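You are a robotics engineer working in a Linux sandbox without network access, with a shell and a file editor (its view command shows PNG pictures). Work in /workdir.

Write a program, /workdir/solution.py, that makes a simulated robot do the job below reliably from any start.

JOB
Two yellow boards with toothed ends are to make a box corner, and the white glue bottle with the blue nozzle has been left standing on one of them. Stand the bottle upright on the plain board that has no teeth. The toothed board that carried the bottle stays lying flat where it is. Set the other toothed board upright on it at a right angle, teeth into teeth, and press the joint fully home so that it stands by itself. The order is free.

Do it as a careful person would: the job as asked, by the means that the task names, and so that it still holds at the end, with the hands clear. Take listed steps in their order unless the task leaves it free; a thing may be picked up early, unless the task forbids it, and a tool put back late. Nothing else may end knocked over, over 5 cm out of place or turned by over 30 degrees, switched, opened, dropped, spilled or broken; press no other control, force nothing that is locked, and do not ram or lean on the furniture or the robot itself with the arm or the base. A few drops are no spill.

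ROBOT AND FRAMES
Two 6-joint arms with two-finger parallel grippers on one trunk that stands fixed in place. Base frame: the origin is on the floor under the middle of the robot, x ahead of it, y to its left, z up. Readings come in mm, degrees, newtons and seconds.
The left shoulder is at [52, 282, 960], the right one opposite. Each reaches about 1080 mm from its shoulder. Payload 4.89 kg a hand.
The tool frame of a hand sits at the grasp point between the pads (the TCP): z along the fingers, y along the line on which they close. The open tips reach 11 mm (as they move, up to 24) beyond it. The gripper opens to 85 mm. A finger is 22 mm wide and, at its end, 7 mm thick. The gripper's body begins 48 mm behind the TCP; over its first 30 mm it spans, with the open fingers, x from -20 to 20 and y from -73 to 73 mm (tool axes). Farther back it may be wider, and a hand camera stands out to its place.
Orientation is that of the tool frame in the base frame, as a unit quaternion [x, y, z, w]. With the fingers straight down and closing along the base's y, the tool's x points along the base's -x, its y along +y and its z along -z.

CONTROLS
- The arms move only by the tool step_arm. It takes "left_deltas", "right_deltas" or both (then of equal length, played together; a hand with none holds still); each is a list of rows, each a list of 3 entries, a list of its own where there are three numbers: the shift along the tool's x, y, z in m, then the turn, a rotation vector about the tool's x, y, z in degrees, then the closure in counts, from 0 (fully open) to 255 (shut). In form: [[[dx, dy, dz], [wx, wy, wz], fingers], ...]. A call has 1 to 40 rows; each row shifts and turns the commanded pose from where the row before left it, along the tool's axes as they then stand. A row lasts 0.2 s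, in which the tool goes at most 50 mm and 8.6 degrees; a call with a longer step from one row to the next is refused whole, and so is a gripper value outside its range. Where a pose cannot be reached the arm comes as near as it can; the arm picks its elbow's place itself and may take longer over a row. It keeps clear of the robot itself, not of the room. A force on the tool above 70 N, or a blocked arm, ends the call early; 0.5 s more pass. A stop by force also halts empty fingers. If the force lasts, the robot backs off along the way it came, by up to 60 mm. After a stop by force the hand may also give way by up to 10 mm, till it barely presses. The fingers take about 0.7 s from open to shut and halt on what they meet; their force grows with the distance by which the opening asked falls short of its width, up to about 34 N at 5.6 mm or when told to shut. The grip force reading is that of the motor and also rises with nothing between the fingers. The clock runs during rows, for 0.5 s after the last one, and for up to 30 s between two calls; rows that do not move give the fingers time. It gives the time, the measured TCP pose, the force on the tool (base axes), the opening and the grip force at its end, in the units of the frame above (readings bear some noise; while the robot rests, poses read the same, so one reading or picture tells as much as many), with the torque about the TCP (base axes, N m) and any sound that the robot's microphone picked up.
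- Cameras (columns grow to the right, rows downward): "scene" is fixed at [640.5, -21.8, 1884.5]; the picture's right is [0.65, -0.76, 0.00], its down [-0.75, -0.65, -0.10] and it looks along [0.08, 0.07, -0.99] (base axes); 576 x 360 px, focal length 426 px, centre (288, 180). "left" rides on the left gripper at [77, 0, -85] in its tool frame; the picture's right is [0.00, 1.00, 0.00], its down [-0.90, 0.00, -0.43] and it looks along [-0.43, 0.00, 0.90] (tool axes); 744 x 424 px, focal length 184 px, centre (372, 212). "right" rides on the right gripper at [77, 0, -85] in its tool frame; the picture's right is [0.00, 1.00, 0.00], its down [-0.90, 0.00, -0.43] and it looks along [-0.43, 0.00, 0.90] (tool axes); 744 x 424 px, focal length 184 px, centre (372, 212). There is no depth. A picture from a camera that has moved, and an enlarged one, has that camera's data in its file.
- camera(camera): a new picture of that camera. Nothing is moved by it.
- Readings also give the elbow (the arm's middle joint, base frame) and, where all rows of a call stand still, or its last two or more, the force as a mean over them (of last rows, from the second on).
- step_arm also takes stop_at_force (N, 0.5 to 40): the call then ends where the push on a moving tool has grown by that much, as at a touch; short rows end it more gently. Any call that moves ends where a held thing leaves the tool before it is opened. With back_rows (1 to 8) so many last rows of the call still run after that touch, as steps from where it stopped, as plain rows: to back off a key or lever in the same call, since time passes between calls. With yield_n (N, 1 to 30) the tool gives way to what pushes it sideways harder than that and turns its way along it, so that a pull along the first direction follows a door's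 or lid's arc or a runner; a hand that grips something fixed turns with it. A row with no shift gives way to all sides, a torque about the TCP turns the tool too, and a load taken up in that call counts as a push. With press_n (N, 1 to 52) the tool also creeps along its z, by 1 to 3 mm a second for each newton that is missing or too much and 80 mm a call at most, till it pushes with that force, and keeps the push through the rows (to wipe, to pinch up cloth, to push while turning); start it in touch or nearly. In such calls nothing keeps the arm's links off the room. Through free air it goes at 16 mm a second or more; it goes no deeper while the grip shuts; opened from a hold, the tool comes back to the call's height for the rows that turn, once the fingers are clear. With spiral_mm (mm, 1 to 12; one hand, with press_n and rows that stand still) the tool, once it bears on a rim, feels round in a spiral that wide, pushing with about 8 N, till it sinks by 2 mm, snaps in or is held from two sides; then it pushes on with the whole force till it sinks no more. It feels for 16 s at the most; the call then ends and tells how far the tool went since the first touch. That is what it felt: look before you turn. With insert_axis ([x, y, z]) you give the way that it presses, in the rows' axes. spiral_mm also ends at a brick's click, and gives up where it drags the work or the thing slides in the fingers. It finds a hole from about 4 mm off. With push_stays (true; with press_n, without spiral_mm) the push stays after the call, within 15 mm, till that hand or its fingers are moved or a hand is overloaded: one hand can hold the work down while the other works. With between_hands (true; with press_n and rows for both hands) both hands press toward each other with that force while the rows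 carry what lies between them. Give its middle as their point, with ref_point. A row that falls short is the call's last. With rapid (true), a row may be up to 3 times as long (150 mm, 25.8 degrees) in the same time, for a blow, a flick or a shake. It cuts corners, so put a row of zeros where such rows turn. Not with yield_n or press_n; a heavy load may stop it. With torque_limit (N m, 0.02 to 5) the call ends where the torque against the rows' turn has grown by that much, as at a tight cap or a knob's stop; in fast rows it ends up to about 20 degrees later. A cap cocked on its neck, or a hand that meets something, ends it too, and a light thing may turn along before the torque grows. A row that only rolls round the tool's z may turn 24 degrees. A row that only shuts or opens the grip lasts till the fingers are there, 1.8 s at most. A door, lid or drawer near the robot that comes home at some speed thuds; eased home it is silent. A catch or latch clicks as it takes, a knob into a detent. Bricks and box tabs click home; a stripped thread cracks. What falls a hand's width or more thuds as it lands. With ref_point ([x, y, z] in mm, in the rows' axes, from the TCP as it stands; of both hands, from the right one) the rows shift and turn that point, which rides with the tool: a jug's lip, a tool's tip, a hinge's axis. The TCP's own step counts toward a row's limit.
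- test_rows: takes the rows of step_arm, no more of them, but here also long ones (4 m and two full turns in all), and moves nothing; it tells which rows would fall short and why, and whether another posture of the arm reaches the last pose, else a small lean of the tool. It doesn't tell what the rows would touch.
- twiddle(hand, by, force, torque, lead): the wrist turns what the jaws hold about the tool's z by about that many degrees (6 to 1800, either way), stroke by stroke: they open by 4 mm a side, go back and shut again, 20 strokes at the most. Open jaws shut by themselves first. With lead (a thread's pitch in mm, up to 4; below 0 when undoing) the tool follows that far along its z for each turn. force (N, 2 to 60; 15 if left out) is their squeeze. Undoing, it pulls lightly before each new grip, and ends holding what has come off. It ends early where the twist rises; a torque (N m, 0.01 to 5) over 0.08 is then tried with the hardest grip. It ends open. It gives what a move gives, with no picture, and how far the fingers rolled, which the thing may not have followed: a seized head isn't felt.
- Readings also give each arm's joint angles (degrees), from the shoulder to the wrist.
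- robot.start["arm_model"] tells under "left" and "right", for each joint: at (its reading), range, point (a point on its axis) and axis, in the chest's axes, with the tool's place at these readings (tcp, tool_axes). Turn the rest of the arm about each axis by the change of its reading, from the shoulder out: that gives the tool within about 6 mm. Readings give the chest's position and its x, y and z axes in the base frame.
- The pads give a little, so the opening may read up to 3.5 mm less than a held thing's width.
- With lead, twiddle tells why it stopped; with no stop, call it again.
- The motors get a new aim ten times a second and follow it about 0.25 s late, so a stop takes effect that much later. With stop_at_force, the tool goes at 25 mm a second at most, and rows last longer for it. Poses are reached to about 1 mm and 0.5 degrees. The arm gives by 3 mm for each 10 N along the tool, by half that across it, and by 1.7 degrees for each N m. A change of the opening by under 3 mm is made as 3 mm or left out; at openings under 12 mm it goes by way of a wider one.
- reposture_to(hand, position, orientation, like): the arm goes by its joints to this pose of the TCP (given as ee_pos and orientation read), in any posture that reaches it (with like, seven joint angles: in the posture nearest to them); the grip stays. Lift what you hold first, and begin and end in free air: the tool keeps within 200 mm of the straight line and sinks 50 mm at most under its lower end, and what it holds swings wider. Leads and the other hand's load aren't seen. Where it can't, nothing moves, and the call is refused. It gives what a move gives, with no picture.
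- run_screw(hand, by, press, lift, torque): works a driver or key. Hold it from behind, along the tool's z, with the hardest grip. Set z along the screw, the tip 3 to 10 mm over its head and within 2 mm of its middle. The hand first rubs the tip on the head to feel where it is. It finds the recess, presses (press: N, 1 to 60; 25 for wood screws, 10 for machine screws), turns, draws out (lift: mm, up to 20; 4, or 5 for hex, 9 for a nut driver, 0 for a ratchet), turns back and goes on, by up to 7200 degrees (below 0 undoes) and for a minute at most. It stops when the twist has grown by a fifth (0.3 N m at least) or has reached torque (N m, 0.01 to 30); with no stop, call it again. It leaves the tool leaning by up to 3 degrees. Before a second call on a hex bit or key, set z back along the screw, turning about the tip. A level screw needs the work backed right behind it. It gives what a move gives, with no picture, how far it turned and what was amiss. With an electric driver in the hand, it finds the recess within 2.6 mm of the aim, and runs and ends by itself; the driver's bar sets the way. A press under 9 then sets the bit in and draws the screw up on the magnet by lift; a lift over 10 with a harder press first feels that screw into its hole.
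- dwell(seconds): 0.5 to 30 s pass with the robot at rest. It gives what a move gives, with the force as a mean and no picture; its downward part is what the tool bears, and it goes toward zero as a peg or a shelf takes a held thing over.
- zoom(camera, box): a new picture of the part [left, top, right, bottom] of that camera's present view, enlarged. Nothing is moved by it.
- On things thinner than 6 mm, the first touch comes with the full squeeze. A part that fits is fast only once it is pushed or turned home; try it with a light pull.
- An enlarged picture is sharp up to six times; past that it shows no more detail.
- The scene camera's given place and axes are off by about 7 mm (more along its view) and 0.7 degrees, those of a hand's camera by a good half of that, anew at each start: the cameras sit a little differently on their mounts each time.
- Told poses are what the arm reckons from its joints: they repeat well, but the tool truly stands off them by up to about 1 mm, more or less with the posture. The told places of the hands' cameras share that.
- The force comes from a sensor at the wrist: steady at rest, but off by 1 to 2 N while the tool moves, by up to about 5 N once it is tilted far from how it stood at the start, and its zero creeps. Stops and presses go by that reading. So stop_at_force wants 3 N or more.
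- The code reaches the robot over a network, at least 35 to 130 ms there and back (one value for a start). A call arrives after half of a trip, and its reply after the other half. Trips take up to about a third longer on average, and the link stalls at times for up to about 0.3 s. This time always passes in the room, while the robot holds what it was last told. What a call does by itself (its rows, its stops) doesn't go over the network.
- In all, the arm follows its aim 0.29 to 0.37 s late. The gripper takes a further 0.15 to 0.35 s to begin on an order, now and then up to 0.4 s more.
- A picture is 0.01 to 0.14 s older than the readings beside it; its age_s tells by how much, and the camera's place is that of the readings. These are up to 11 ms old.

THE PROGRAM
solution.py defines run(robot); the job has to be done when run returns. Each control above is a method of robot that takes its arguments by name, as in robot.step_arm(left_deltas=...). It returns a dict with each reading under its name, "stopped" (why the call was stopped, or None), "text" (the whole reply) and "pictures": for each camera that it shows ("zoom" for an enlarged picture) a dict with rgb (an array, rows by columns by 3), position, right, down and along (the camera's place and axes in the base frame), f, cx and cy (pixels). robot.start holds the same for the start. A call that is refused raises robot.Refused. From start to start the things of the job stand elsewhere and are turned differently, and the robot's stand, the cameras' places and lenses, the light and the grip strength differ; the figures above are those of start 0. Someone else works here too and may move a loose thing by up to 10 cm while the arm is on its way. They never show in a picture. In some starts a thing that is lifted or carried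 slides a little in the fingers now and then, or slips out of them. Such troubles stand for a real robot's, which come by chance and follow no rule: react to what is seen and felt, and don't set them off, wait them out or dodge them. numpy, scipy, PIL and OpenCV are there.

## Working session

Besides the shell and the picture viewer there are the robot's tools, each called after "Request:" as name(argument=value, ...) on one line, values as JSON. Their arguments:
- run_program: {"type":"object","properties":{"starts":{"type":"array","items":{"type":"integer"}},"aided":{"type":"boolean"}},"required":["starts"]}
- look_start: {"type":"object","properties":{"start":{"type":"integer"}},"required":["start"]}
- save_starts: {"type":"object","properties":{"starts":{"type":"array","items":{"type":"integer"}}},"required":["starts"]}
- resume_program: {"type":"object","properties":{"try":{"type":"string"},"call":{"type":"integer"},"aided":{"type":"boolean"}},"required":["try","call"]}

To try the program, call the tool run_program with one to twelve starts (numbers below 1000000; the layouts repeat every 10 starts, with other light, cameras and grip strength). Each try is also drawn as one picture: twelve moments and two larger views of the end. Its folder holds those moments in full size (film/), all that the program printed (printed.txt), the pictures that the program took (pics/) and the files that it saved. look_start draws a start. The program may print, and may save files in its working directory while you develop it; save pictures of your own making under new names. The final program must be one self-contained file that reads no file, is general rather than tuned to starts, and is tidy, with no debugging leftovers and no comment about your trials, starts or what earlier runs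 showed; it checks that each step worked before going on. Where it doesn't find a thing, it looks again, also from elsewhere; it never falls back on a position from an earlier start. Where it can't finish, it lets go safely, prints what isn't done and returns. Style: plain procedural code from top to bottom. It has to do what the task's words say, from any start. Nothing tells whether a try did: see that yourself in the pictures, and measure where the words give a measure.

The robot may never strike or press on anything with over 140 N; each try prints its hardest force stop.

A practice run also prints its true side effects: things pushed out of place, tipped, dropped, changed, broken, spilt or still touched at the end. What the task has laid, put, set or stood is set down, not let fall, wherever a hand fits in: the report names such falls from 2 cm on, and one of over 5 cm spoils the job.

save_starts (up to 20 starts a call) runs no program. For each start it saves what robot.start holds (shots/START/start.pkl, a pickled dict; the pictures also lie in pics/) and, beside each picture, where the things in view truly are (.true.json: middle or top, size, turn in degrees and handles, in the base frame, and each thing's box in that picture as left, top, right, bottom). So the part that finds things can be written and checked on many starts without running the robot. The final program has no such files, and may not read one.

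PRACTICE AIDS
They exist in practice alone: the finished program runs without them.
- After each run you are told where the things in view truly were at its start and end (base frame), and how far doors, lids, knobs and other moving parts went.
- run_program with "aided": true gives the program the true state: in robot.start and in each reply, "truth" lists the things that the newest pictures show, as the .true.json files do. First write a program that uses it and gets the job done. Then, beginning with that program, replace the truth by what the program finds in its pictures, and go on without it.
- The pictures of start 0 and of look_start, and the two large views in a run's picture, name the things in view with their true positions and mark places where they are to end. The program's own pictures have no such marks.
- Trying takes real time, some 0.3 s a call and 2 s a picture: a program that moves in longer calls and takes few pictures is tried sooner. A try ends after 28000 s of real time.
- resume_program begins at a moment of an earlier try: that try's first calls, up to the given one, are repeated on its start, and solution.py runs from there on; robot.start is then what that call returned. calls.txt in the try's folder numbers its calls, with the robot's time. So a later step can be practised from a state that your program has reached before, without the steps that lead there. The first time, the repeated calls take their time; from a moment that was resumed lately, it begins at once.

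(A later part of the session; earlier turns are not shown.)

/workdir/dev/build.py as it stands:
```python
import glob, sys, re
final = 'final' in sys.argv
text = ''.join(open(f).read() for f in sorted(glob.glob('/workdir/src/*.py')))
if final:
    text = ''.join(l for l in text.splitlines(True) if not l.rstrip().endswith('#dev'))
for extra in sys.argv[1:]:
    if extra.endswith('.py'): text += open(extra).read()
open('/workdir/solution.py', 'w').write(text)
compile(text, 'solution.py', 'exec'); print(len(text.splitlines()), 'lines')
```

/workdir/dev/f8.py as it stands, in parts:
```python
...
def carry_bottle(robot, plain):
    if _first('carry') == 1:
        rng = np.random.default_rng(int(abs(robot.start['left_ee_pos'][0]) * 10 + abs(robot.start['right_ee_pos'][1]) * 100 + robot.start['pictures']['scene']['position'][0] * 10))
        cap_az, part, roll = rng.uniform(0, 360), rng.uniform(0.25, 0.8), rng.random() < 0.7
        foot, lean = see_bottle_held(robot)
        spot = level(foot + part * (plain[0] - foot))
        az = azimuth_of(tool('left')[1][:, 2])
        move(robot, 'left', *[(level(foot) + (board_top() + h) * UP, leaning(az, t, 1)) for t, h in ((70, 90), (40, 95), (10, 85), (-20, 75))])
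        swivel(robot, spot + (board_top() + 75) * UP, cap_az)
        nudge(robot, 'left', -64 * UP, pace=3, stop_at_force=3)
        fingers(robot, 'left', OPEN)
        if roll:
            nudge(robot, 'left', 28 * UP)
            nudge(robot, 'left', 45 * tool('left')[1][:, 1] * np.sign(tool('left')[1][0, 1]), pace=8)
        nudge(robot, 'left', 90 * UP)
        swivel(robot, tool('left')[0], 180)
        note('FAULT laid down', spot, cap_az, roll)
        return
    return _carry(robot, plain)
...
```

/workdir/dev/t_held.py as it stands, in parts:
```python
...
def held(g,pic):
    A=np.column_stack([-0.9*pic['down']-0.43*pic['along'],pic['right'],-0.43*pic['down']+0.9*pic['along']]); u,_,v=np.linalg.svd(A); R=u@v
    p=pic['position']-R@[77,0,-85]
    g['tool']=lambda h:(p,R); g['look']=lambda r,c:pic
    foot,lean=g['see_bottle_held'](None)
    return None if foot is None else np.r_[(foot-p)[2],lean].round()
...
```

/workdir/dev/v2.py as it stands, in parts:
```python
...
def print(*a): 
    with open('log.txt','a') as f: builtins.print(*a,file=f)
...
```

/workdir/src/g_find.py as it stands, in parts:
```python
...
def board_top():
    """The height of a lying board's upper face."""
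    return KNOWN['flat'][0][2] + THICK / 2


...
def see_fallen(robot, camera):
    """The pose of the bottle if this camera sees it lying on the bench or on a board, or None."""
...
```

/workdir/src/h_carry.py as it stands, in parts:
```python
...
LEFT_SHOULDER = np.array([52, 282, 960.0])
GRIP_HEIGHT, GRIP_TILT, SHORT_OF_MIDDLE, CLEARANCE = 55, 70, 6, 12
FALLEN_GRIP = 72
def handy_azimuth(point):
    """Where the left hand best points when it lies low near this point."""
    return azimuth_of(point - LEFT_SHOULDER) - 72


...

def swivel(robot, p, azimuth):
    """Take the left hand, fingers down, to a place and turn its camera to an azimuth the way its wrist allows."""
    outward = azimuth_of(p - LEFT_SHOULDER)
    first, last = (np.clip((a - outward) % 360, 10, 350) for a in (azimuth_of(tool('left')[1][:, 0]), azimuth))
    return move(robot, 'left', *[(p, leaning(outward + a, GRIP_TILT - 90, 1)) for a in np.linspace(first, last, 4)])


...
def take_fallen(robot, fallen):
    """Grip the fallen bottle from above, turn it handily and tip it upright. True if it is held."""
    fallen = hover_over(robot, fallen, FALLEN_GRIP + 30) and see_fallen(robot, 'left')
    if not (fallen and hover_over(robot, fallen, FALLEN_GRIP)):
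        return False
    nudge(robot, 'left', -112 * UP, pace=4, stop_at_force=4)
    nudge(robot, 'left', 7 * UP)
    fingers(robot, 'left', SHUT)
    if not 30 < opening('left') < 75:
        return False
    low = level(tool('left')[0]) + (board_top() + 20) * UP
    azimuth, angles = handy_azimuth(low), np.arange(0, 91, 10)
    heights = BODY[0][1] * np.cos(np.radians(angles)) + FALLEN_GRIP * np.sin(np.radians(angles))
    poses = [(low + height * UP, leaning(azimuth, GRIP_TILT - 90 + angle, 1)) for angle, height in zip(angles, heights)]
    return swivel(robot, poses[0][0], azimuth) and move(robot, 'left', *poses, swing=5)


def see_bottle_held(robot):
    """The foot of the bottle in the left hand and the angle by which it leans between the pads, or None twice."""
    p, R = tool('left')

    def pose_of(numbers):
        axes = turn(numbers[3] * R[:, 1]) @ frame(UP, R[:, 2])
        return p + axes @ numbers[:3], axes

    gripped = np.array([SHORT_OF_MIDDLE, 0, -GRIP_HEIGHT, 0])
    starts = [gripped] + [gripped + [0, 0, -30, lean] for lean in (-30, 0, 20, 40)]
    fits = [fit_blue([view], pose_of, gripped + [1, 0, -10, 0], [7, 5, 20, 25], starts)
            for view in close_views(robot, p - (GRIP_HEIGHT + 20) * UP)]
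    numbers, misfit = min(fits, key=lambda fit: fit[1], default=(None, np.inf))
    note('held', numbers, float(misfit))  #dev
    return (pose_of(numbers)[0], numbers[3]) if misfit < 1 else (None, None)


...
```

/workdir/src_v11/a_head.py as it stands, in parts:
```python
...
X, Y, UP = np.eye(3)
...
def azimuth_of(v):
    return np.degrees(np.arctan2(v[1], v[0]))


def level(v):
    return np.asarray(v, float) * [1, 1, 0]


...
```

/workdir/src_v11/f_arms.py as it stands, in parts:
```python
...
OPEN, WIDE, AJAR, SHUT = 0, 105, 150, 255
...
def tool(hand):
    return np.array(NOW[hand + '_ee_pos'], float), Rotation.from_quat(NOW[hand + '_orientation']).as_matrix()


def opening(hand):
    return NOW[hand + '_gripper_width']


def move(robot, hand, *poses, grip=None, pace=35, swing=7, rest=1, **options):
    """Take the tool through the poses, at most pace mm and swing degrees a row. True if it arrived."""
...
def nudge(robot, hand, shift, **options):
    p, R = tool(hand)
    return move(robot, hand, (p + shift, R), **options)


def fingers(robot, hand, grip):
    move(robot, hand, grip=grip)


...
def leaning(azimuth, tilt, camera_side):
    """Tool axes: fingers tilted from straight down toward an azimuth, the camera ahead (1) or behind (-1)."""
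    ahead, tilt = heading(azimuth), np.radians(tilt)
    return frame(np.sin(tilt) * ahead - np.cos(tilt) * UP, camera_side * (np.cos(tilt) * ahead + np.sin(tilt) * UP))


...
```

```bash
cd /workdir && python3 - <<'E'
p='src/h_carry.py'; s=open(p).read()
a=s.index('def swivel('); b=s.index('def see_bottle_held')
s=s[:a]+'''def swivel(robot, p, azimuth, tilt):
    """Take the left hand, fingers down, to a place and turn its camera to an azimuth the way its wrist allows."""
    outward = azimuth_of(p - LEFT_SHOULDER)
    first, last = (np.clip((a - outward) % 360, 10, 350) for a in (azimuth_of(tool('left')[1][:, 0]), azimuth))
    return move(robot, 'left', *[(p, leaning(outward + a, tilt, 1)) for a in np.linspace(first, last, 4)])


def hover_over(robot, fallen, along, tilt):
    """Bring the open left hand over the fallen bottle, so far along it from its foot. True if it arrived."""
    foot, axes = fallen
    return swivel(robot, level(foot + along * axes[:, 2]) + (board_top() + 100) * UP, azimuth_of(axes[:, 2]), tilt)


def take_fallen(robot, fallen):
    """Grip the fallen bottle from above, turn it handily and tip it upright. True if it is held."""
    for tilt in (GRIP_TILT - 90, -5):  # the steeper hand reaches farther
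        if hover_over(robot, fallen, FALLEN_GRIP + 30, tilt):
            break
    fallen = see_fallen(robot, 'left')
    if fallen is None or not hover_over(robot, fallen, FALLEN_GRIP, tilt):
        return False
    nudge(robot, 'left', -112 * UP, pace=4, stop_at_force=4)
    nudge(robot, 'left', 7 * UP)
    fingers(robot, 'left', SHUT)
    if not 30 < opening('left') < 75:
        return False
    low, azimuth = level(tool('left')[0]) + (board_top() + 20) * UP, handy_azimuth(tool('left')[0])
    heights = np.interp(range(0, 91, 10), [0, 45, 90], [46, FALLEN_GRIP + 4, FALLEN_GRIP])
    poses = [(low + height * UP, leaning(azimuth, tilt + 10 * k, 1)) for k, height in enumerate(heights)]
    return (move(robot, 'left', (poses[0][0], tool('left')[1]), pace=12) and swivel(robot, poses[0][0], azimuth, tilt)
            and move(robot, 'left', *poses, swing=5))


'''+s[b:]
open(p,'w').write(s)
p='dev/f8.py'; s=open(p).read()
s=s.replace("cap_az)\n        nudge","cap_az, -20)\n        nudge").replace("tool('left')[0], 180)","tool('left')[0], 180, -20)")
open(p,'w').write(s)
E
python3 -c "
import numpy as np
a=np.radians(np.arange(0,91,10)); print((32*np.cos(a)+72*np.sin(a)).round(), np.interp(range(0, 91, 10), [0, 45, 90], [46, 76, 72]).round())"
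```

```text
[32. 44. 55. 64. 71. 76. 78. 79. 76. 72.] [46. 53. 59. 66. 73. 76. 75. 74. 73. 72.]
```

```bash
cd /workdir && python3 - <<'E'
p='src/h_carry.py'; s=open(p).read()
a=s.index("    low, azimuth = level(tool('left')"); b=s.index('def see_bottle_held')
s=s[:a]+'''    low = level(tool('left')[0]) + (board_top() + 20) * UP
    azimuth, angles = handy_azimuth(low), np.arange(0, 91, 10)
    heights = 46 * np.cos(np.radians(angles)) + FALLEN_GRIP * np.sin(np.radians(angles))
    poses = [(low + height * UP, leaning(azimuth, tilt + angle, 1)) for angle, height in zip(angles, heights)]
    return swivel(robot, poses[0][0], azimuth, tilt) and move(robot, 'left', *poses, swing=5)


'''+s[b:]
open(p,'w').write(s)
E
python3 dev/build.py dev/f8.py
```

```text
1404 lines
```

Request:
run_program(starts=[9,2,6,4,7,12,13,14,15,16,17,18])

```text
start 9: the program ran to its end; ended at 131 s after 98 calls; force stops 0; side effects: none; picture: runs/051_start9/film.png
truly, at the start (base frame, mm): glue bottle middle [710.0, 30.0, 976.0], turned -90.0 degrees; uncut blank middle [761.0, 308.0, 879.0], turned -148.0 degrees; yellow pine side board middle [697.0, -10.0, 879.0], turned -90.0 degrees
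truly, at the end (base frame, mm): glue bottle middle [760.0, 312.0, 976.0], turned -73.0 degrees; uncut blank middle [761.0, 308.0, 879.0], turned -148.0 degrees; yellow pine side board middle [697.0, -10.0, 879.0], turned -90.0 degrees; yellow pine end board middle [865.0, -233.0, 879.0], turned 90.0 degrees

start 2: the program ran to its end; ended at 213 s after 150 calls; force stops 0; side effects: none; picture: runs/051_start2/film.png
truly, at the start (base frame, mm): glue bottle middle [760.0, 30.0, 976.0], turned -90.0 degrees; uncut blank middle [809.0, 482.0, 879.0], turned -72.0 degrees; yellow pine side board middle [747.0, -10.0, 879.0], turned -90.0 degrees; yellow pine end board middle [915.0, -233.0, 879.0], turned 90.0 degrees
truly, at the end (base frame, mm): glue bottle middle [809.0, 484.0, 976.0], turned 33.0 degrees; uncut blank middle [809.0, 482.0, 879.0], turned -72.0 degrees; yellow pine side board middle [747.0, -10.0, 879.0], turned -90.0 degrees; yellow pine end board middle [915.0, -233.0, 879.0], turned 90.0 degrees

start 6: the program ran to its end; ended at 179 s after 124 calls; force stops 0; side effects: none; picture: runs/051_start6/film.png
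truly, at the start (base frame, mm): glue bottle middle [760.0, 80.0, 976.0], turned -90.0 degrees; uncut blank middle [863.0, 329.0, 879.0], turned 109.0 degrees; yellow pine side board middle [747.0, 40.0, 879.0], turned -90.0 degrees
truly, at the end (base frame, mm): glue bottle middle [863.0, 332.0, 976.0], turned -71.0 degrees; uncut blank middle [863.0, 328.0, 879.0], turned 109.0 degrees; yellow pine side board middle [747.0, 40.0, 879.0], turned -90.0 degrees; yellow pine end board middle [915.0, -183.0, 879.0], turned 90.0 degrees

start 4: the program ran to its end; ended at 218 s after 133 calls; force stops 0; side effects: none; picture: runs/051_start4/film.png
truly, at the start (base frame, mm): glue bottle middle [660.0, -20.0, 976.0], turned -90.0 degrees; uncut blank middle [744.0, 406.0, 879.0], turned -60.0 degrees; yellow pine side board middle [647.0, -60.0, 879.0], turned -90.0 degrees; yellow pine end board middle [815.0, -283.0, 879.0], turned 90.0 degrees
truly, at the end (base frame, mm): glue bottle middle [744.0, 409.0, 976.0], turned -62.0 degrees; uncut blank middle [744.0, 406.0, 879.0], turned -60.0 degrees; yellow pine side board middle [647.0, -60.0, 879.0], turned -90.0 degrees; yellow pine end board middle [815.0, -283.0, 879.0], turned 90.0 degrees

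start 7: the program ran to its end; ended at 113 s after 83 calls; force stops 0; side effects: none; picture: runs/051_start7/film.png
truly, at the start (base frame, mm): glue bottle middle [710.0, 30.0, 976.0], turned -90.0 degrees; uncut blank middle [854.0, 377.0, 879.0], turned 51.0 degrees; yellow pine side board middle [697.0, -10.0, 879.0], turned -90.0 degrees; yellow pine end board middle [865.0, -233.0, 879.0], turned 90.0 degrees
truly, at the end (base frame, mm): glue bottle middle [856.0, 376.0, 976.0], turned -28.0 degrees; uncut blank middle [854.0, 377.0, 879.0], turned 52.0 degrees; yellow pine side board middle [697.0, -10.0, 879.0], turned -90.0 degrees; yellow pine end board middle [865.0, -233.0, 879.0], turned 90.0 degrees

start 12: the program ran to its end; ended at 146 s after 98 calls; force stops 0; side effects: none; picture: runs/051_start12/film.png
truly, at the start (base frame, mm): glue bottle middle [760.0, 30.0, 976.0], turned -90.0 degrees; uncut blank middle [809.0, 482.0, 879.0], turned -72.0 degrees; yellow pine side board middle [747.0, -10.0, 879.0], turned -90.0 degrees
truly, at the end (base frame, mm): glue bottle middle [805.0, 491.0, 976.0], turned -149.0 degrees; uncut blank middle [809.0, 483.0, 879.0], turned -72.0 degrees; yellow pine side board middle [747.0, -10.0, 879.0], turned -90.0 degrees; yellow pine end board middle [915.0, -233.0, 879.0], turned 90.0 degrees

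start 13: the program ran to its end; ended at 188 s after 127 calls; force stops 0; side effects: none; picture: runs/051_start13/film.png
truly, at the start (base frame, mm): glue bottle middle [710.0, 30.0, 976.0], turned -90.0 degrees; uncut blank middle [762.0, 277.0, 879.0], turned -152.0 degrees; yellow pine side board middle [697.0, -10.0, 879.0], turned -90.0 degrees
truly, at the end (base frame, mm): glue bottle middle [764.0, 278.0, 976.0], turned -81.0 degrees; uncut blank middle [762.0, 277.0, 879.0], turned -152.0 degrees; yellow pine side board middle [698.0, -8.0, 879.0], turned -89.0 degrees; yellow pine end board middle [865.0, -233.0, 879.0], turned 90.0 degrees

start 14: the program ran to its end; ended at 110 s after 89 calls; force stops 0; side effects: none; picture: runs/051_start14/film.png
truly, at the start (base frame, mm): glue bottle middle [660.0, -20.0, 976.0], turned -90.0 degrees; uncut blank middle [744.0, 406.0, 879.0], turned -60.0 degrees; yellow pine side board middle [647.0, -60.0, 879.0], turned -90.0 degrees; yellow pine end board middle [815.0, -283.0, 879.0], turned 90.0 degrees
truly, at the end (base frame, mm): glue bottle middle [742.0, 410.0, 976.0], turned -150.0 degrees; uncut blank middle [744.0, 406.0, 879.0], turned -60.0 degrees; yellow pine side board middle [647.0, -60.0, 879.0], turned -90.0 degrees; yellow pine end board middle [815.0, -283.0, 879.0], turned 90.0 degrees

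start 15: the program ran to its end; ended at 133 s after 97 calls; force stops 0; side effects: none; picture: runs/051_start15/film.png
truly, at the start (base frame, mm): glue bottle middle [710.0, -20.0, 976.0], turned -90.0 degrees; uncut blank middle [745.0, 256.0, 879.0], turned 89.0 degrees; yellow pine side board middle [697.0, -60.0, 879.0], turned -90.0 degrees
truly, at the end (base frame, mm): glue bottle middle [748.0, 249.0, 976.0], turned -74.0 degrees; uncut blank middle [746.0, 248.0, 879.0], turned 89.0 degrees; yellow pine side board middle [697.0, -60.0, 879.0], turned -90.0 degrees; yellow pine end board middle [865.0, -283.0, 879.0], turned 90.0 degrees

start 16: the program ran to its end; ended at 106 s after 70 calls; force stops 0; side effects: none; picture: runs/051_start16/film.png
truly, at the start (base frame, mm): glue bottle middle [760.0, 80.0, 976.0], turned -90.0 degrees; uncut blank middle [863.0, 329.0, 879.0], turned 109.0 degrees; yellow pine side board middle [747.0, 40.0, 879.0], turned -90.0 degrees; yellow pine end board middle [915.0, -183.0, 879.0], turned 90.0 degrees
truly, at the end (base frame, mm): glue bottle middle [857.0, 331.0, 976.0], turned -161.0 degrees; uncut blank middle [863.0, 329.0, 879.0], turned 109.0 degrees; yellow pine side board middle [747.0, 40.0, 879.0], turned -90.0 degrees; yellow pine end board middle [915.0, -183.0, 879.0], turned 90.0 degrees

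start 17: the program ran to its end; ended at 134 s after 102 calls; force stops 0; side effects: none; picture: runs/051_start17/film.png
truly, at the start (base frame, mm): glue bottle middle [710.0, 30.0, 976.0], turned -90.0 degrees; uncut blank middle [854.0, 377.0, 879.0], turned 51.0 degrees; yellow pine side board middle [697.0, -10.0, 879.0], turned -90.0 degrees; yellow pine end board middle [865.0, -233.0, 879.0], turned 90.0 degrees
truly, at the end (base frame, mm): glue bottle middle [854.0, 379.0, 976.0], turned -150.0 degrees; uncut blank middle [854.0, 378.0, 879.0], turned 52.0 degrees; yellow pine side board middle [697.0, -10.0, 879.0], turned -90.0 degrees; yellow pine end board middle [865.0, -233.0, 879.0], turned 90.0 degrees

start 18: the program ran to its end; ended at 133 s after 101 calls; force stops 0; side effects: none; picture: runs/051_start18/film.png
truly, at the start (base frame, mm): glue bottle middle [760.0, 80.0, 976.0], turned -90.0 degrees; uncut blank middle [822.0, 318.0, 879.0], turned 52.0 degrees; yellow pine side board middle [747.0, 40.0, 879.0], turned -90.0 degrees
truly, at the end (base frame, mm): glue bottle middle [821.0, 325.0, 976.0], turned -175.0 degrees; uncut blank middle [822.0, 318.0, 879.0], turned 52.0 degrees; yellow pine side board middle [746.0, 37.0, 879.0], turned -91.0 degrees; yellow pine end board middle [915.0, -183.0, 879.0], turned 90.0 degrees
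```

```bash
cd /workdir && rm -rf src_v11 && cp -r src src_v11 && python3 dev/build.py && cat dev/f6.py
```

```text
1374 lines

_count = {}
def _first(name):
    _count[name] = _count.get(name, 0) + 1
    return _count[name]
_carry = carry_bottle
CASES = [(40, 100, 0), (30, 106, 10), (84, 90, 6), (55, 90, 6), (45, 102, -6)]
def carry_bottle(robot, plain):
    if _first('carry') == 1:
        tilt, h, short = CASES[int(abs(robot.start['left_ee_pos'][0]) * 10) % len(CASES)]
        foot, lean = see_bottle_held(robot)
        az = azimuth_of(tool('left')[1][:, 2])
        fingers(robot, 'left', OPEN)
        move(robot, 'left', (foot + h * UP - short * heading(az), leaning(az, tilt, 1)), pace=8, swing=5, stop_at_force=4)
        fingers(robot, 'left', SHUT)
        nudge(robot, 'left', 10 * UP)
        move(robot, 'left', (tool('left')[0], leaning(az, 70, 1)), swing=5)
        note('FAULT lean', 70 - tilt, h, short)
    return _carry(robot, plain)
def join_boards(robot):
    return True
_run = run
def run(robot):
    _count.clear()
    _run(robot)
```

Request:
run_program(starts=[50294,50291,1271,232,244,223,128,1274,270,1280,258,1281])

```text
start 50294: the program ran to its end; ended at 153 s after 120 calls; force stops 0; side effects: none; picture: runs/052_start50294/film.png
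truly, at the start (base frame, mm): glue bottle middle [660.0, -20.0, 976.0], turned -90.0 degrees; uncut blank middle [744.0, 406.0, 879.0], turned -60.0 degrees; yellow pine side board middle [647.0, -60.0, 879.0], turned -90.0 degrees; yellow pine end board middle [815.0, -283.0, 879.0], turned 90.0 degrees
truly, at the end (base frame, mm): glue bottle middle [748.0, 405.0, 976.0], turned -63.0 degrees; uncut blank middle [744.0, 406.0, 879.0], turned -60.0 degrees; yellow pine side board middle [647.0, -60.0, 879.0], turned -90.0 degrees; yellow pine end board middle [647.0, -153.0, 973.0], turned -90.0 degrees

start 50291: the program ran to its end; ended at 163 s after 131 calls; force stops 0; side effects: none; picture: runs/052_start50291/film.png
truly, at the start (base frame, mm): glue bottle middle [710.0, -20.0, 976.0], turned -90.0 degrees; uncut blank middle [798.0, 259.0, 879.0], turned 178.0 degrees; yellow pine side board middle [697.0, -60.0, 879.0], turned -90.0 degrees; yellow pine end board middle [865.0, -283.0, 879.0], turned 90.0 degrees
truly, at the end (base frame, mm): glue bottle middle [799.0, 250.0, 976.0], turned -74.0 degrees; uncut blank middle [798.0, 259.0, 879.0], turned 178.0 degrees; yellow pine side board middle [697.0, -58.0, 879.0], turned -90.0 degrees; yellow pine end board middle [698.0, -151.0, 973.0], turned -90.0 degrees

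start 1271: the program ran to its end; ended at 148 s after 114 calls; force stops 0; side effects: none; picture: runs/052_start1271/film.png
truly, at the start (base frame, mm): glue bottle middle [710.0, -20.0, 976.0], turned -90.0 degrees; uncut blank middle [798.0, 259.0, 879.0], turned 178.0 degrees; yellow pine side board middle [697.0, -60.0, 879.0], turned -90.0 degrees; yellow pine end board middle [865.0, -283.0, 879.0], turned 90.0 degrees
truly, at the end (base frame, mm): glue bottle middle [797.0, 257.0, 976.0], turned -74.0 degrees; uncut blank middle [798.0, 259.0, 879.0], turned 178.0 degrees; yellow pine side board middle [697.0, -58.0, 879.0], turned -90.0 degrees; yellow pine end board middle [697.0, -151.0, 973.0], turned -90.0 degrees

start 232: the program ran to its end; ended at 151 s after 126 calls; force stops 0; side effects: none; picture: runs/052_start232/film.png
truly, at the start (base frame, mm): glue bottle middle [760.0, 30.0, 976.0], turned -90.0 degrees; uncut blank middle [809.0, 482.0, 879.0], turned -72.0 degrees; yellow pine side board middle [747.0, -10.0, 879.0], turned -90.0 degrees
truly, at the end (base frame, mm): glue bottle middle [800.0, 488.0, 976.0], turned -57.0 degrees; uncut blank middle [809.0, 482.0, 879.0], turned -72.0 degrees; yellow pine side board middle [747.0, -10.0, 879.0], turned -90.0 degrees; yellow pine end board middle [747.0, -103.0, 973.0], turned -90.0 degrees

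start 244: the program ran to its end; ended at 211 s after 168 calls; force stops 0; side effects: none; picture: runs/052_start244/film.png
truly, at the start (base frame, mm): glue bottle middle [660.0, -20.0, 976.0], turned -90.0 degrees; uncut blank middle [744.0, 406.0, 879.0], turned -59.0 degrees; yellow pine side board middle [647.0, -60.0, 879.0], turned -90.0 degrees; yellow pine end board middle [815.0, -283.0, 879.0], turned 90.0 degrees
truly, at the end (base frame, mm): glue bottle middle [745.0, 414.0, 976.0], turned -62.0 degrees; uncut blank middle [744.0, 406.0, 879.0], turned -59.0 degrees; yellow pine side board middle [647.0, -60.0, 879.0], turned -90.0 degrees; yellow pine end board middle [648.0, -153.0, 973.0], turned -90.0 degrees

start 223: the program ran to its end; ended at 149 s after 112 calls; force stops 0; side effects: none; picture: runs/052_start223/film.png
truly, at the start (base frame, mm): glue bottle middle [710.0, 30.0, 976.0], turned -90.0 degrees; uncut blank middle [762.0, 277.0, 879.0], turned -152.0 degrees; yellow pine side board middle [697.0, -10.0, 879.0], turned -90.0 degrees; yellow pine end board middle [865.0, -233.0, 879.0], turned 90.0 degrees
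truly, at the end (base frame, mm): glue bottle middle [763.0, 280.0, 976.0], turned -72.0 degrees; uncut blank middle [762.0, 277.0, 879.0], turned -152.0 degrees; yellow pine side board middle [698.0, -10.0, 879.0], turned -90.0 degrees; yellow pine end board middle [698.0, -103.0, 973.0], turned -90.0 degrees

start 128: the program ran to its end; ended at 146 s after 112 calls; force stops 0; side effects: none; picture: runs/052_start128/film.png
truly, at the start (base frame, mm): glue bottle middle [760.0, 80.0, 976.0], turned -90.0 degrees; uncut blank middle [822.0, 318.0, 879.0], turned 52.0 degrees; yellow pine side board middle [747.0, 40.0, 879.0], turned -90.0 degrees
truly, at the end (base frame, mm): glue bottle middle [824.0, 313.0, 976.0], turned -70.0 degrees; uncut blank middle [822.0, 318.0, 879.0], turned 52.0 degrees; yellow pine side board middle [748.0, 40.0, 879.0], turned -90.0 degrees; yellow pine end board middle [748.0, -53.0, 973.0], turned -90.0 degrees

start 1274: the program ran to its end; ended at 198 s after 154 calls; force stops 0; side effects: none; picture: runs/052_start1274/film.png
truly, at the start (base frame, mm): glue bottle middle [660.0, -20.0, 976.0], turned -90.0 degrees; uncut blank middle [744.0, 406.0, 879.0], turned -60.0 degrees; yellow pine side board middle [647.0, -60.0, 879.0], turned -90.0 degrees; yellow pine end board middle [815.0, -283.0, 879.0], turned 90.0 degrees
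truly, at the end (base frame, mm): glue bottle middle [745.0, 408.0, 976.0], turned -63.0 degrees; uncut blank middle [744.0, 406.0, 879.0], turned -60.0 degrees; yellow pine side board middle [647.0, -60.0, 879.0], turned -90.0 degrees; yellow pine end board middle [647.0, -153.0, 973.0], turned -90.0 degrees

start 270: the program ran to its end; ended at 148 s after 115 calls; force stops 0; side effects: none; picture: runs/052_start270/film.png
truly, at the start (base frame, mm): glue bottle middle [710.0, 30.0, 976.0], turned -90.0 degrees; uncut blank middle [760.0, 303.0, 879.0], turned 12.0 degrees; yellow pine side board middle [697.0, -10.0, 879.0], turned -90.0 degrees; yellow pine end board middle [865.0, -233.0, 879.0], turned 90.0 degrees
truly, at the end (base frame, mm): glue bottle middle [760.0, 306.0, 976.0], turned -71.0 degrees; uncut blank middle [760.0, 303.0, 879.0], turned 12.0 degrees; yellow pine side board middle [697.0, -9.0, 879.0], turned -90.0 degrees; yellow pine end board middle [698.0, -102.0, 973.0], turned -90.0 degrees

start 1280: the program ran to its end; ended at 155 s after 121 calls; force stops 0; side effects: none; picture: runs/052_start1280/film.png
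truly, at the start (base frame, mm): glue bottle middle [710.0, 30.0, 976.0], turned -90.0 degrees; uncut blank middle [760.0, 303.0, 879.0], turned 12.0 degrees; yellow pine side board middle [697.0, -10.0, 879.0], turned -90.0 degrees
truly, at the end (base frame, mm): glue bottle middle [750.0, 281.0, 976.0], turned -74.0 degrees; uncut blank middle [760.0, 303.0, 879.0], turned 12.0 degrees; yellow pine side board middle [698.0, -7.0, 879.0], turned -90.0 degrees; yellow pine end board middle [697.0, -100.0, 973.0], turned -90.0 degrees

start 258: the program ran to its end; ended at 184 s after 152 calls; force stops 0; side effects: none; picture: runs/052_start258/film.png
truly, at the start (base frame, mm): glue bottle middle [760.0, 80.0, 976.0], turned -90.0 degrees; uncut blank middle [822.0, 318.0, 879.0], turned 52.0 degrees; yellow pine side board middle [747.0, 40.0, 879.0], turned -90.0 degrees
truly, at the end (base frame, mm): glue bottle middle [822.0, 319.0, 976.0], turned -68.0 degrees; uncut blank middle [822.0, 318.0, 879.0], turned 52.0 degrees; yellow pine side board middle [747.0, 40.0, 879.0], turned -90.0 degrees; yellow pine end board middle [747.0, -53.0, 973.0], turned -90.0 degrees

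start 1281: the program ran to its end; ended at 151 s after 123 calls; force stops 0; side effects: none; picture: runs/052_start1281/film.png
truly, at the start (base frame, mm): glue bottle middle [710.0, -20.0, 976.0], turned -90.0 degrees; uncut blank middle [798.0, 259.0, 879.0], turned 179.0 degrees; yellow pine side board middle [697.0, -60.0, 879.0], turned -90.0 degrees
truly, at the end (base frame, mm): glue bottle middle [797.0, 262.0, 976.0], turned -74.0 degrees; uncut blank middle [798.0, 259.0, 879.0], turned 178.0 degrees; yellow pine side board middle [697.0, -60.0, 879.0], turned -90.0 degrees; yellow pine end board middle [698.0, -153.0, 973.0], turned -90.0 degrees
```

```bash
cd /workdir && sed -i 's/^CASES = .*/CASES = [(40, 80, 0), (30, 95, 10), (84, 70, 6), (55, 72, 6), (45, 88, -6)]/' dev/f6.py && python3 dev/build.py dev/f6.py && cat src/i_join.py
```

```text
1399 lines


# ---------------------------------------------------------------- standing the loose board up

# Places of the upright board's teeth in the joint's axes (along the row, outward, up), from home.
BESIDE, OVER = np.array([0, 33, 0.0]), np.array([-0.1, 3, DEPTH + 2])
END_GRIP, TOP_GRIP, PALM = 13, 30, 48
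HIGH_WATCH, LOW_WATCH = (170, 340), (78, 150)


def lying_axes(pose):
    """A lying toothed board's axes with z up: along its teeth, toward their tips, up."""
    return frame(UP, np.cross(pose[1][:, 1], UP))


def joint_axes(flat):
    """Along the flat board's row of teeth, toward their tips, and across its upper face."""
    return flat[1] * [1, 1, np.sign(flat[1][2, 2])]


def mated(flat, offset):
    """The pose of the upright board, teeth down and fit to mesh, at this offset from home."""
    row, _, up = joint_axes(flat).T
    return flat[0] + joint_axes(flat) @ offset, np.column_stack([-row, -up, np.cross(row, up)])


def offset_of(board, flat):
    return (board[0] - flat[0]) @ joint_axes(flat)


def top_of(board):
    return board[0] + BACK * board[1][:, 1]


def grip_depth(board):
    return (tool('right')[0] - top_of(board)) @ board[1][:, 1]


def steer(robot, board, goal, **options):
    """Move the held board to a pose. Gives where it should now be."""
    before = tool('right')
    move(robot, 'right', carried(before, board, goal), **options)
    KNOWN['upright'] = carried(board, before, tool('right'))
    return KNOWN['upright']


def watching(back, height):
    """A pose of the left hand over the flat board, facing its teeth."""
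    out = lying_axes(KNOWN['flat'])[:, 1]
    return KNOWN['flat'][0] - back * out + height * UP, leaning(azimuth_of(out), 35, -1)


def watch_joint(robot):
    """Bring the left camera close to the flat board's teeth. True if it sees them."""
    move(robot, 'left', watching(*HIGH_WATCH))
    last = KNOWN['flat'][0]
    if not sight(robot, 'left', 'flat'):
        wide = look(robot, 'left')
        if not search(robot, 'flat', wide, board_top(), lambda pose: np.linalg.norm(pose[0] - last) < 125):
            return False
    move(robot, 'left', watching(*LOW_WATCH))
    return sight(robot, 'left', 'flat')


def best_fit(pic, starts, doubt, reaches, others):
    """Of a toothed board's fits from several starts, the one that most edge points speak for: merit, pose, share."""
    fits = [fit_board(pic, TOOTHED, start, doubt, reaches, others) for start in starts]
    return max(((len(lone_edges(pic, TOOTHED, pose, others)[0]) * (share - 0.5), pose, share)
                for pose, share, _ in fits), key=lambda fit: fit[0])


def match_upright(pic, guess, spans, least=0.65):
    """The upright board near a guess, or None. It may have slid down and twisted in the fingers.

    Every height is tried by itself, since rows of teeth also fit fairly well at wrong heights.
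    """
    others = [(TOOTHED, KNOWN['flat'])]
    row, _, across = guess[1].T
    drops, fits = np.arange(-3, max(0, offset_of(guess, KNOWN['flat'])[2]) + 2, 3), []
    for twists, span in (((-1, 0, 1), spans[0]), (np.arange(-18, 19, 1.5), max(spans[0], 36))):
        shifts = lattice([row, across, UP], [span, spans[1], 1.5], 1.5)
        starts = [slide_board(pic, TOOTHED, swung((guess[0] - drop * UP, guess[1]), across, twists), shifts, 1, others)
                  for drop in drops]
        fits.append(best_fit(pic, starts, [3, 3, 3, 0.4, 1, 0.7], (1.5, 1, 0.5, 0.3), others))
        merit, board, share = max(fits, key=lambda fit: fit[0])
        if share > 0.75:
            break
    note('upright', offset_of(guess, KNOWN['flat']), '->', offset_of(board, KNOWN['flat']), turn_of(board[1] @ mated(KNOWN['flat'], OVER)[1].T), share, float(merit), 'depth', float(grip_depth(board)))  #dev
    if share < least:
        return None
    KNOWN['upright'] = board
    return board


def see_upright(robot, guess, spans=(30, 3)):
    """The upright board as the left camera sees it whole, or None. spans: how far along and across it may be."""
    return match_upright(look_at_board(robot, 'left', [guess], spans[0]), guess, spans)


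def straight_over(board, tilt=0):
    """Tool axes over a board: fingers down or tilted along its row of teeth, the camera toward the robot."""
    row = board[1][:, 0]
    return leaning(azimuth_of(row * np.sign(row[0])), tilt, -1)


def draw_out(robot, distance):
    """Slide the lying loose board toward its plain end with the fingertips, so that it juts out farther."""
    board = KNOWN['loose']
    ahead, R = lying_axes(board)[:, 1], straight_over(board, 25)
    spot = board[0] - 75 * ahead + THICK / 2 * UP
    if move(robot, 'right', (spot + 120 * UP, R), (spot + 28 * UP, R), grip=OPEN):
        nudge(robot, 'right', -24 * UP, pace=3, stop_at_force=4)
        pressed = tool('right')[0] - 7 * UP
        drawn = pressed - (distance + 4) * ahead
        move(robot, 'right', (pressed, R), (drawn, R), (drawn + 36 * UP, R), pace=3)
        lay_anew('loose', (board[0] - distance * ahead, board[1]))


def grip_lying(robot):
    """Take the loose board by the plain end, which juts out over the bench's edge. True if it is held."""
    side_grip = frame([1, 1, 0], np.array([-1, 1, 0]))
    stations = [([-20, 70, 150], frame([0.26, 0, -0.97], heading(-110))),
                ([-60, -60, 170], frame([1, 0, -1], np.array([-1, 0, -1]))),
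                ([-20, -70, 120], side_grip), ([0, -45, 0], side_grip), ([0, 0, 0], side_grip)]
    for offset, R in stations:
        axes = lying_axes(KNOWN['loose'])
        pose = (KNOWN['loose'][0] + axes @ (offset + (BACK + END_GRIP) * Y), axes @ R)
        if offset[2] > 0:
            move(robot, 'right', pose, grip=WIDE, swing=6)
            if not sight(robot, 'right', 'loose') or abs(KNOWN['loose'][0][2] - KNOWN['flat'][0][2]) > 8:
                return False
        elif not move(robot, 'right', pose, pace=25 if offset[1] else 5, stop_at_force=5):
            if NOW['stopped']:
                short = np.linalg.norm(tool('right')[0] - pose[0]) - offset[1]
                leave_board(robot)
                draw_out(robot, min(short, 40) + 12)
            return False
    pose, share, _ = match_lying(look_at_board(robot, 'left', [KNOWN['loose']], 12), KNOWN['loose'])
    note('leftview', pose[0] - KNOWN['loose'][0], share)  #dev
    unmoved = share > 0.55 and np.linalg.norm(level(pose[0] - KNOWN['loose'][0])) < 10
    fit_to_mesh = KNOWN['loose'][1][:, 0] @ mated(KNOWN['flat'], BESIDE)[1][:, 0] > 0
    return unmoved and fit_to_mesh and shut_on_board(robot)


def shut_on_board(robot):
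    fingers(robot, 'right', SHUT)
    return abs(opening('right') - THICK) < 4


def tip_up(robot):
    """Swing the gripped board up about the tips of its teeth, clear of the flat one. Gives its pose, or None."""
    lying, grip = KNOWN['loose'], tool('right')
    side, ahead, _ = lying_axes(lying).T
    pivot = lying[0] + DEPTH / 2 * ahead - THICK / 2 * UP
    draw = max(10, BESIDE[1] - offset_of((pivot + THICK / 2 * ahead, None), KNOWN['flat'])[1])
    poses = []
    for angle in range(0, 91, 5):
        Q, lift = turn(-angle * side), 1 + 3 * np.sin(np.radians(angle))
        poses.append((pivot + lift * UP - draw * min(1, angle / 30) * ahead + Q @ (grip[0] - pivot), Q @ grip[1]))
    KNOWN['upright'] = carried(lying, grip, poses[-1])
    move(robot, 'right', *poses)
    board = carried(lying, grip, tool('right'))
    angle = np.linalg.norm(turn_of(board[1] @ lying[1].T))
    if angle < 86 and opening('right') > 12:
        move(robot, 'right', *poses[int(angle // 5)::-1])
    return board if angle >= 86 else None


def bring_beside(robot, board):
    """Carry the upright board just over the bench to its place beside the joint. Gives its pose, or None."""
    goal = mated(KNOWN['flat'], BESIDE + 4 * UP)
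    for _ in range(12):
        board = see_upright(robot, board, (45, 6))
        if board is None or opening('right') < 12:
            return None
        way = goal[0] - board[0]
        distance = np.linalg.norm(level(way))
        if distance < 8:
            return board
        step = level(way) / np.ceil(distance / 70) + way[2] * UP * (grip_depth(board) > 7)
        board = steer(robot, board, (board[0] + step, goal[1]), pace=12)
    return None


def from_top(board, depth, tilt=0):
    """The tool's pose so far down the middle of the upright board's top."""
    return top_of(board) - depth * UP, straight_over(board, tilt)


def grip_top(robot, board):
    """Set the upright board down and take it anew from straight above. Gives its pose, or None."""
    upright = (board[0], frame(level(board[1][:, 2]), level(board[1][:, 0])))
    if board[1][2, 1] > -np.cos(np.radians(1.5)):
        board = steer(robot, board, upright, pace=8, swing=3)
    before = tool('right')
    set_down(robot, 'right')
    board = carried(board, before, tool('right'))
    fingers(robot, 'right', AJAR)
    board = see_upright(robot, board)
    if board is None:
        return None
    (p, R), (goal, down) = tool('right'), from_top(board, TOP_GRIP)
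    move(robot, 'right', (p, down), (goal - R[:, 1] * ((goal - p) @ R[:, 1]), down), pace=8, swing=6)
    return see_upright(robot, board) if shut_on_board(robot) else None


def take_lying(robot):
    """Find the lying loose board and stand it beside the joint, held from above. Gives its pose, or None."""
    if not find_loose(robot):
        return None
    KNOWN.pop('upright', None)
    if not (watch_joint(robot) and grip_lying(robot)):
        return None
    board = tip_up(robot)
    board = board and bring_beside(robot, board)
    return board and grip_top(robot, board)


def find_standing(robot):
    """The loose board, if it stands near where it was last upright, or None."""
    if 'upright' not in KNOWN:
        return None
    guess = mated(KNOWN['flat'], level(offset_of(KNOWN['upright'], KNOWN['flat'])) + OVER[2] * UP)
    return match_upright(look_at_board(robot, 'left', [guess], 75), guess, (75, 33), least=0.73)


def take_standing(robot, board):
    """Take the standing board again, and bring it to the joint if it isn't there. Gives its pose, or None."""
    near = np.linalg.norm(level(offset_of(board, KNOWN['flat']))) < 50
    goal, R = from_top(board, TOP_GRIP) if near else from_top(board, END_GRIP + 3, 45)
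    move(robot, 'right', (goal + 110 * UP, R), grip=OPEN)
    if not (move(robot, 'right', (goal, R), pace=5, stop_at_force=3) and shut_on_board(robot)):
        return None
    if near:
        return see_joint(robot, board)
    board = bring_beside(robot, steer(robot, board, (board[0] + 4 * UP, board[1])))
    return board and grip_top(robot, board)


# ---------------------------------------------------------------- making the joint

def match_flat(pic, board):
    """Follow the flat board, which the upright one may have pushed, in a picture of both. True if it is seen.

    Every width of the gap between them is tried by itself, since meshed teeth hide one another.
    """
    (p, R), others = KNOWN['flat'], [(TOOTHED, board)]
    row, out, _ = joint_axes((p, R)).T
    _, gap, height = offset_of(board, (p, R))
    for span in (0 if height > 11 else 5, 20):
        ways = np.unique(np.minimum(np.arange(-span, span + 1, 2.5), gap if height < DEPTH - 1.5 else np.inf))
        twists, shifts = np.arange(-span, span + 1, 5) / 4, lattice([row], [span], 1)
        starts = [slide_board(pic, TOOTHED, swung((p + way * out, R), UP, twists), shifts, 1, others) for way in ways]
        _, flat, share = best_fit(pic, starts, [2, 2, 0.5, 0.1, 0.1, 0.5], (2, 1.5, 1, 0.5, 0.3), others)
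        note('joint', offset_of(board, flat), 'flat', flat[0], share)  #dev
        if share > 0.65:
            KNOWN['flat'] = flat
            return True
    return False


def see_joint(robot, guess):
    """Measure both boards in one close picture of the teeth. Gives the upright one's pose, or None."""
    marks = np.array([(-84, -35, 45), (84, -35, 45), (0, -90, 10), (0, 15, 48)])
    pic = look_closer(robot, 'left', KNOWN['flat'][0] + marks @ joint_axes(KNOWN['flat']).T)
    board = match_upright(pic, guess, (5, 3)) or see_upright(robot, guess)
    return board if board and match_flat(pic, board) else None


def mesh_teeth(robot, board):
    """Bring the held board's teeth over the gaps and let them sink in. Gives its pose, or None."""
    misses = 0
    for _ in range(40):
        flat = KNOWN['flat']
        offset, aim = offset_of(board, flat), OVER + X * (0, 0.25, -0.25)[misses % 3]
        skew = np.linalg.norm(turn_of(mated(flat, aim)[1] @ board[1].T))
        if grip_depth(board) < 16:
            board = grip_top(robot, board)
        elif offset[2] < DEPTH - 1.5 and offset[1] < 10 and skew < 2:
            return board
        elif offset[2] < DEPTH + 1:
            board = steer(robot, board, (board[0] + (DEPTH + 4 - offset[2]) * UP, board[1]), pace=8)
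        elif skew < 0.7 and (np.abs(offset - aim) < [0.3, 1, 1]).all():
            board = steer(robot, board, (board[0] - 5 * UP, board[1]), pace=1, rest=2)
            misses += 1
        else:
            far = np.linalg.norm(offset - aim) > 10
            goal = mated(flat, aim + 2 * far * UP)
            board = steer(robot, board, (goal[0], goal[1] if skew > 0.5 else board[1]), pace=4, rest=2,
                          **({'stop_at_force': 6} if far else {}))
        board = board and see_joint(robot, board)
        if board is None or opening('right') < 12:
            return None
    return None


def seat(robot, board, shove):
    """Hold the meshed board halfway down and slide it in to the roots of the other's teeth. Gives its pose, or None.

    shove: how much farther in to go than the pictures ask for.
    """
    for _ in range(7):
        _, outward, height = offset_of(board, KNOWN['flat'])
        if height < 11 and outward + shove < 1:
            return board
        if not 5 < height < 11:
            shift = (9 - height) * UP
        else:
            shift, shove = -(outward + shove + 0.2) * joint_axes(KNOWN['flat'])[:, 1], 0
        board = see_joint(robot, steer(robot, board, (board[0] + shift, board[1]), pace=1.5, stop_at_force=12))
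        if board is None:
            return None
    return board


def press_with_palm(robot, force):
    """Open the fingers around the meshed board, press on its top with the palm and come away."""
    home = mated(KNOWN['flat'], np.zeros(3))
    fingers(robot, 'right', WIDE)
    move(robot, 'right', from_top(home, PALM - 14), pace=15, stop_at_force=10)
    move(robot, 'right', from_top(home, PALM + 26), pace=2, stop_at_force=force)
    move(robot, 'right', from_top(home, -35), pace=20)


def joint_is_home(robot):
    """Whether the joint has snapped in, and the board stands square and at the bottom of the gaps."""
    board = see_joint(robot, mated(KNOWN['flat'], 9 * UP))
    return (board is not None and NOW['snapped'] and (np.abs(offset_of(board, KNOWN['flat'])) < 2.5).all()
            and abs(board[1][2, 1]) > np.cos(np.radians(2)))


def press_home(robot):
    """Press the seated board in with the fingers, then home with the palm. True if it then stands there."""
    nudge(robot, 'right', -24 * UP, pace=1.5, stop_at_force=28)
    for force in (36, 40):
        press_with_palm(robot, force)
        if joint_is_home(robot):
            return True
    return False


def leave_board(robot):
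    """Set down what the right hand holds, open it and draw it back and up."""
    set_down(robot, 'right')
    fingers(robot, 'right', WIDE)
    p, R = tool('right')
    if p[2] < board_top() + 250:
        back = p - 60 * R[:, 2]
        move(robot, 'right', (back, R), (level(back) + (board_top() + 290) * UP, R), pace=25)
    move(robot, 'right', OUTLOOKS['right'][0])


def join_boards(robot):
    """Stand the loose board up and press it into the flat one. True if the joint is made."""
    pressed = False
    for _ in range(8):
        standing = find_standing(robot)
        board = take_standing(robot, standing) if standing else take_lying(robot)
        board = board and mesh_teeth(robot, board)
        board = board and seat(robot, board, shove=4 if pressed and not NOW['snapped'] else 0)
        pressed = board is not None
        joined = pressed and press_home(robot)
        leave_board(robot)
        if joined:
            return True
    return False
```

Request:
run_program(starts=[20,21,22,23,24,25,26,27,28,29])

```text
start 20: the program ran to its end; ended at 100 s after 89 calls; force stops 0; side effects: none; picture: runs/053_start20/film.png
truly, at the start (base frame, mm): glue bottle middle [710.0, 30.0, 976.0], turned -90.0 degrees; uncut blank middle [760.0, 303.0, 879.0], turned 12.0 degrees; yellow pine side board middle [697.0, -10.0, 879.0], turned -90.0 degrees; yellow pine end board middle [865.0, -233.0, 879.0], turned 90.0 degrees
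truly, at the end (base frame, mm): glue bottle middle [759.0, 312.0, 976.0], turned -70.0 degrees; uncut blank middle [760.0, 303.0, 879.0], turned 12.0 degrees; yellow pine side board middle [697.0, -10.0, 879.0], turned -90.0 degrees; yellow pine end board middle [865.0, -233.0, 879.0], turned 90.0 degrees

start 21: the program ran to its end; ended at 102 s after 89 calls; force stops 0; side effects: none; picture: runs/053_start21/film.png
truly, at the start (base frame, mm): glue bottle middle [710.0, -20.0, 976.0], turned -90.0 degrees; uncut blank middle [798.0, 259.0, 879.0], turned 178.0 degrees; yellow pine side board middle [697.0, -60.0, 879.0], turned -90.0 degrees
truly, at the end (base frame, mm): glue bottle middle [798.0, 264.0, 976.0], turned -73.0 degrees; uncut blank middle [798.0, 259.0, 879.0], turned 178.0 degrees; yellow pine side board middle [697.0, -60.0, 879.0], turned -90.0 degrees; yellow pine end board middle [865.0, -283.0, 879.0], turned 90.0 degrees

start 22: the program ran to its end; ended at 108 s after 97 calls; force stops 0; side effects: none; picture: runs/053_start22/film.png
truly, at the start (base frame, mm): glue bottle middle [760.0, 30.0, 976.0], turned -90.0 degrees; uncut blank middle [809.0, 482.0, 879.0], turned -72.0 degrees; yellow pine side board middle [747.0, -10.0, 879.0], turned -90.0 degrees
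truly, at the end (base frame, mm): glue bottle middle [810.0, 482.0, 976.0], turned -57.0 degrees; uncut blank middle [809.0, 482.0, 879.0], turned -72.0 degrees; yellow pine side board middle [747.0, -10.0, 879.0], turned -90.0 degrees; yellow pine end board middle [915.0, -233.0, 879.0], turned 90.0 degrees

start 23: the program ran to its end; ended at 102 s after 87 calls; force stops 0; side effects: none; picture: runs/053_start23/film.png
truly, at the start (base frame, mm): glue bottle middle [710.0, 30.0, 976.0], turned -90.0 degrees; uncut blank middle [762.0, 277.0, 879.0], turned -152.0 degrees; yellow pine side board middle [697.0, -10.0, 879.0], turned -90.0 degrees
truly, at the end (base frame, mm): glue bottle middle [762.0, 280.0, 976.0], turned -73.0 degrees; uncut blank middle [762.0, 277.0, 879.0], turned -152.0 degrees; yellow pine side board middle [697.0, -10.0, 879.0], turned -90.0 degrees; yellow pine end board middle [865.0, -233.0, 879.0], turned 90.0 degrees

start 24: the program ran to its end; ended at 134 s after 119 calls; force stops 0; side effects: none; picture: runs/053_start24/film.png
truly, at the start (base frame, mm): glue bottle middle [660.0, -20.0, 976.0], turned -90.0 degrees; uncut blank middle [744.0, 406.0, 879.0], turned -60.0 degrees; yellow pine side board middle [647.0, -60.0, 879.0], turned -90.0 degrees
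truly, at the end (base frame, mm): glue bottle middle [743.0, 409.0, 976.0], turned -62.0 degrees; uncut blank middle [744.0, 406.0, 879.0], turned -60.0 degrees; yellow pine side board middle [647.0, -60.0, 879.0], turned -90.0 degrees; yellow pine end board middle [815.0, -283.0, 879.0], turned 90.0 degrees

start 25: the program ran to its end; ended at 99 s after 89 calls; force stops 0; side effects: none; picture: runs/053_start25/film.png
truly, at the start (base frame, mm): glue bottle middle [710.0, -20.0, 976.0], turned -90.0 degrees; uncut blank middle [745.0, 256.0, 879.0], turned 89.0 degrees; yellow pine side board middle [697.0, -60.0, 879.0], turned -90.0 degrees; yellow pine end board middle [865.0, -283.0, 879.0], turned 90.0 degrees
truly, at the end (base frame, mm): glue bottle middle [743.0, 263.0, 976.0], turned -77.0 degrees; uncut blank middle [745.0, 256.0, 879.0], turned 89.0 degrees; yellow pine side board middle [697.0, -60.0, 879.0], turned -90.0 degrees; yellow pine end board middle [865.0, -283.0, 879.0], turned 90.0 degrees

start 26: the program ran to its end; ended at 99 s after 95 calls; force stops 0; side effects: none; picture: runs/053_start26/film.png
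truly, at the start (base frame, mm): glue bottle middle [760.0, 80.0, 976.0], turned -90.0 degrees; uncut blank middle [863.0, 329.0, 879.0], turned 109.0 degrees; yellow pine side board middle [747.0, 40.0, 879.0], turned -90.0 degrees
truly, at the end (base frame, mm): glue bottle middle [864.0, 329.0, 976.0], turned -66.0 degrees; uncut blank middle [863.0, 329.0, 879.0], turned 109.0 degrees; yellow pine side board middle [747.0, 40.0, 879.0], turned -90.0 degrees; yellow pine end board middle [915.0, -183.0, 879.0], turned 90.0 degrees

start 27: the program ran to its end; ended at 106 s after 93 calls; force stops 0; side effects: none; picture: runs/053_start27/film.png
truly, at the start (base frame, mm): glue bottle middle [710.0, 30.0, 976.0], turned -90.0 degrees; uncut blank middle [854.0, 377.0, 879.0], turned 51.0 degrees; yellow pine side board middle [697.0, -10.0, 879.0], turned -90.0 degrees; yellow pine end board middle [865.0, -233.0, 879.0], turned 90.0 degrees
truly, at the end (base frame, mm): glue bottle middle [855.0, 375.0, 976.0], turned -65.0 degrees; uncut blank middle [854.0, 377.0, 879.0], turned 51.0 degrees; yellow pine side board middle [697.0, -10.0, 879.0], turned -90.0 degrees; yellow pine end board middle [865.0, -233.0, 879.0], turned 90.0 degrees

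start 28: the program ran to its end; ended at 101 s after 89 calls; force stops 0; side effects: none; picture: runs/053_start28/film.png
truly, at the start (base frame, mm): glue bottle middle [760.0, 80.0, 976.0], turned -90.0 degrees; uncut blank middle [822.0, 318.0, 879.0], turned 52.0 degrees; yellow pine side board middle [747.0, 40.0, 879.0], turned -90.0 degrees
truly, at the end (base frame, mm): glue bottle middle [823.0, 320.0, 976.0], turned -66.0 degrees; uncut blank middle [822.0, 318.0, 879.0], turned 52.0 degrees; yellow pine side board middle [747.0, 40.0, 879.0], turned -90.0 degrees; yellow pine end board middle [915.0, -183.0, 879.0], turned 90.0 degrees

start 29: the program ran to its end; ended at 109 s after 93 calls; force stops 0; side effects: none; picture: runs/053_start29/film.png
truly, at the start (base frame, mm): glue bottle middle [710.0, 30.0, 976.0], turned -90.0 degrees; uncut blank middle [761.0, 308.0, 879.0], turned -148.0 degrees; yellow pine side board middle [697.0, -10.0, 879.0], turned -90.0 degrees; yellow pine end board middle [865.0, -233.0, 879.0], turned 90.0 degrees
truly, at the end (base frame, mm): glue bottle middle [760.0, 316.0, 976.0], turned -70.0 degrees; uncut blank middle [761.0, 308.0, 879.0], turned -148.0 degrees; yellow pine side board middle [697.0, -10.0, 879.0], turned -90.0 degrees; yellow pine end board middle [865.0, -233.0, 879.0], turned 90.0 degrees
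```

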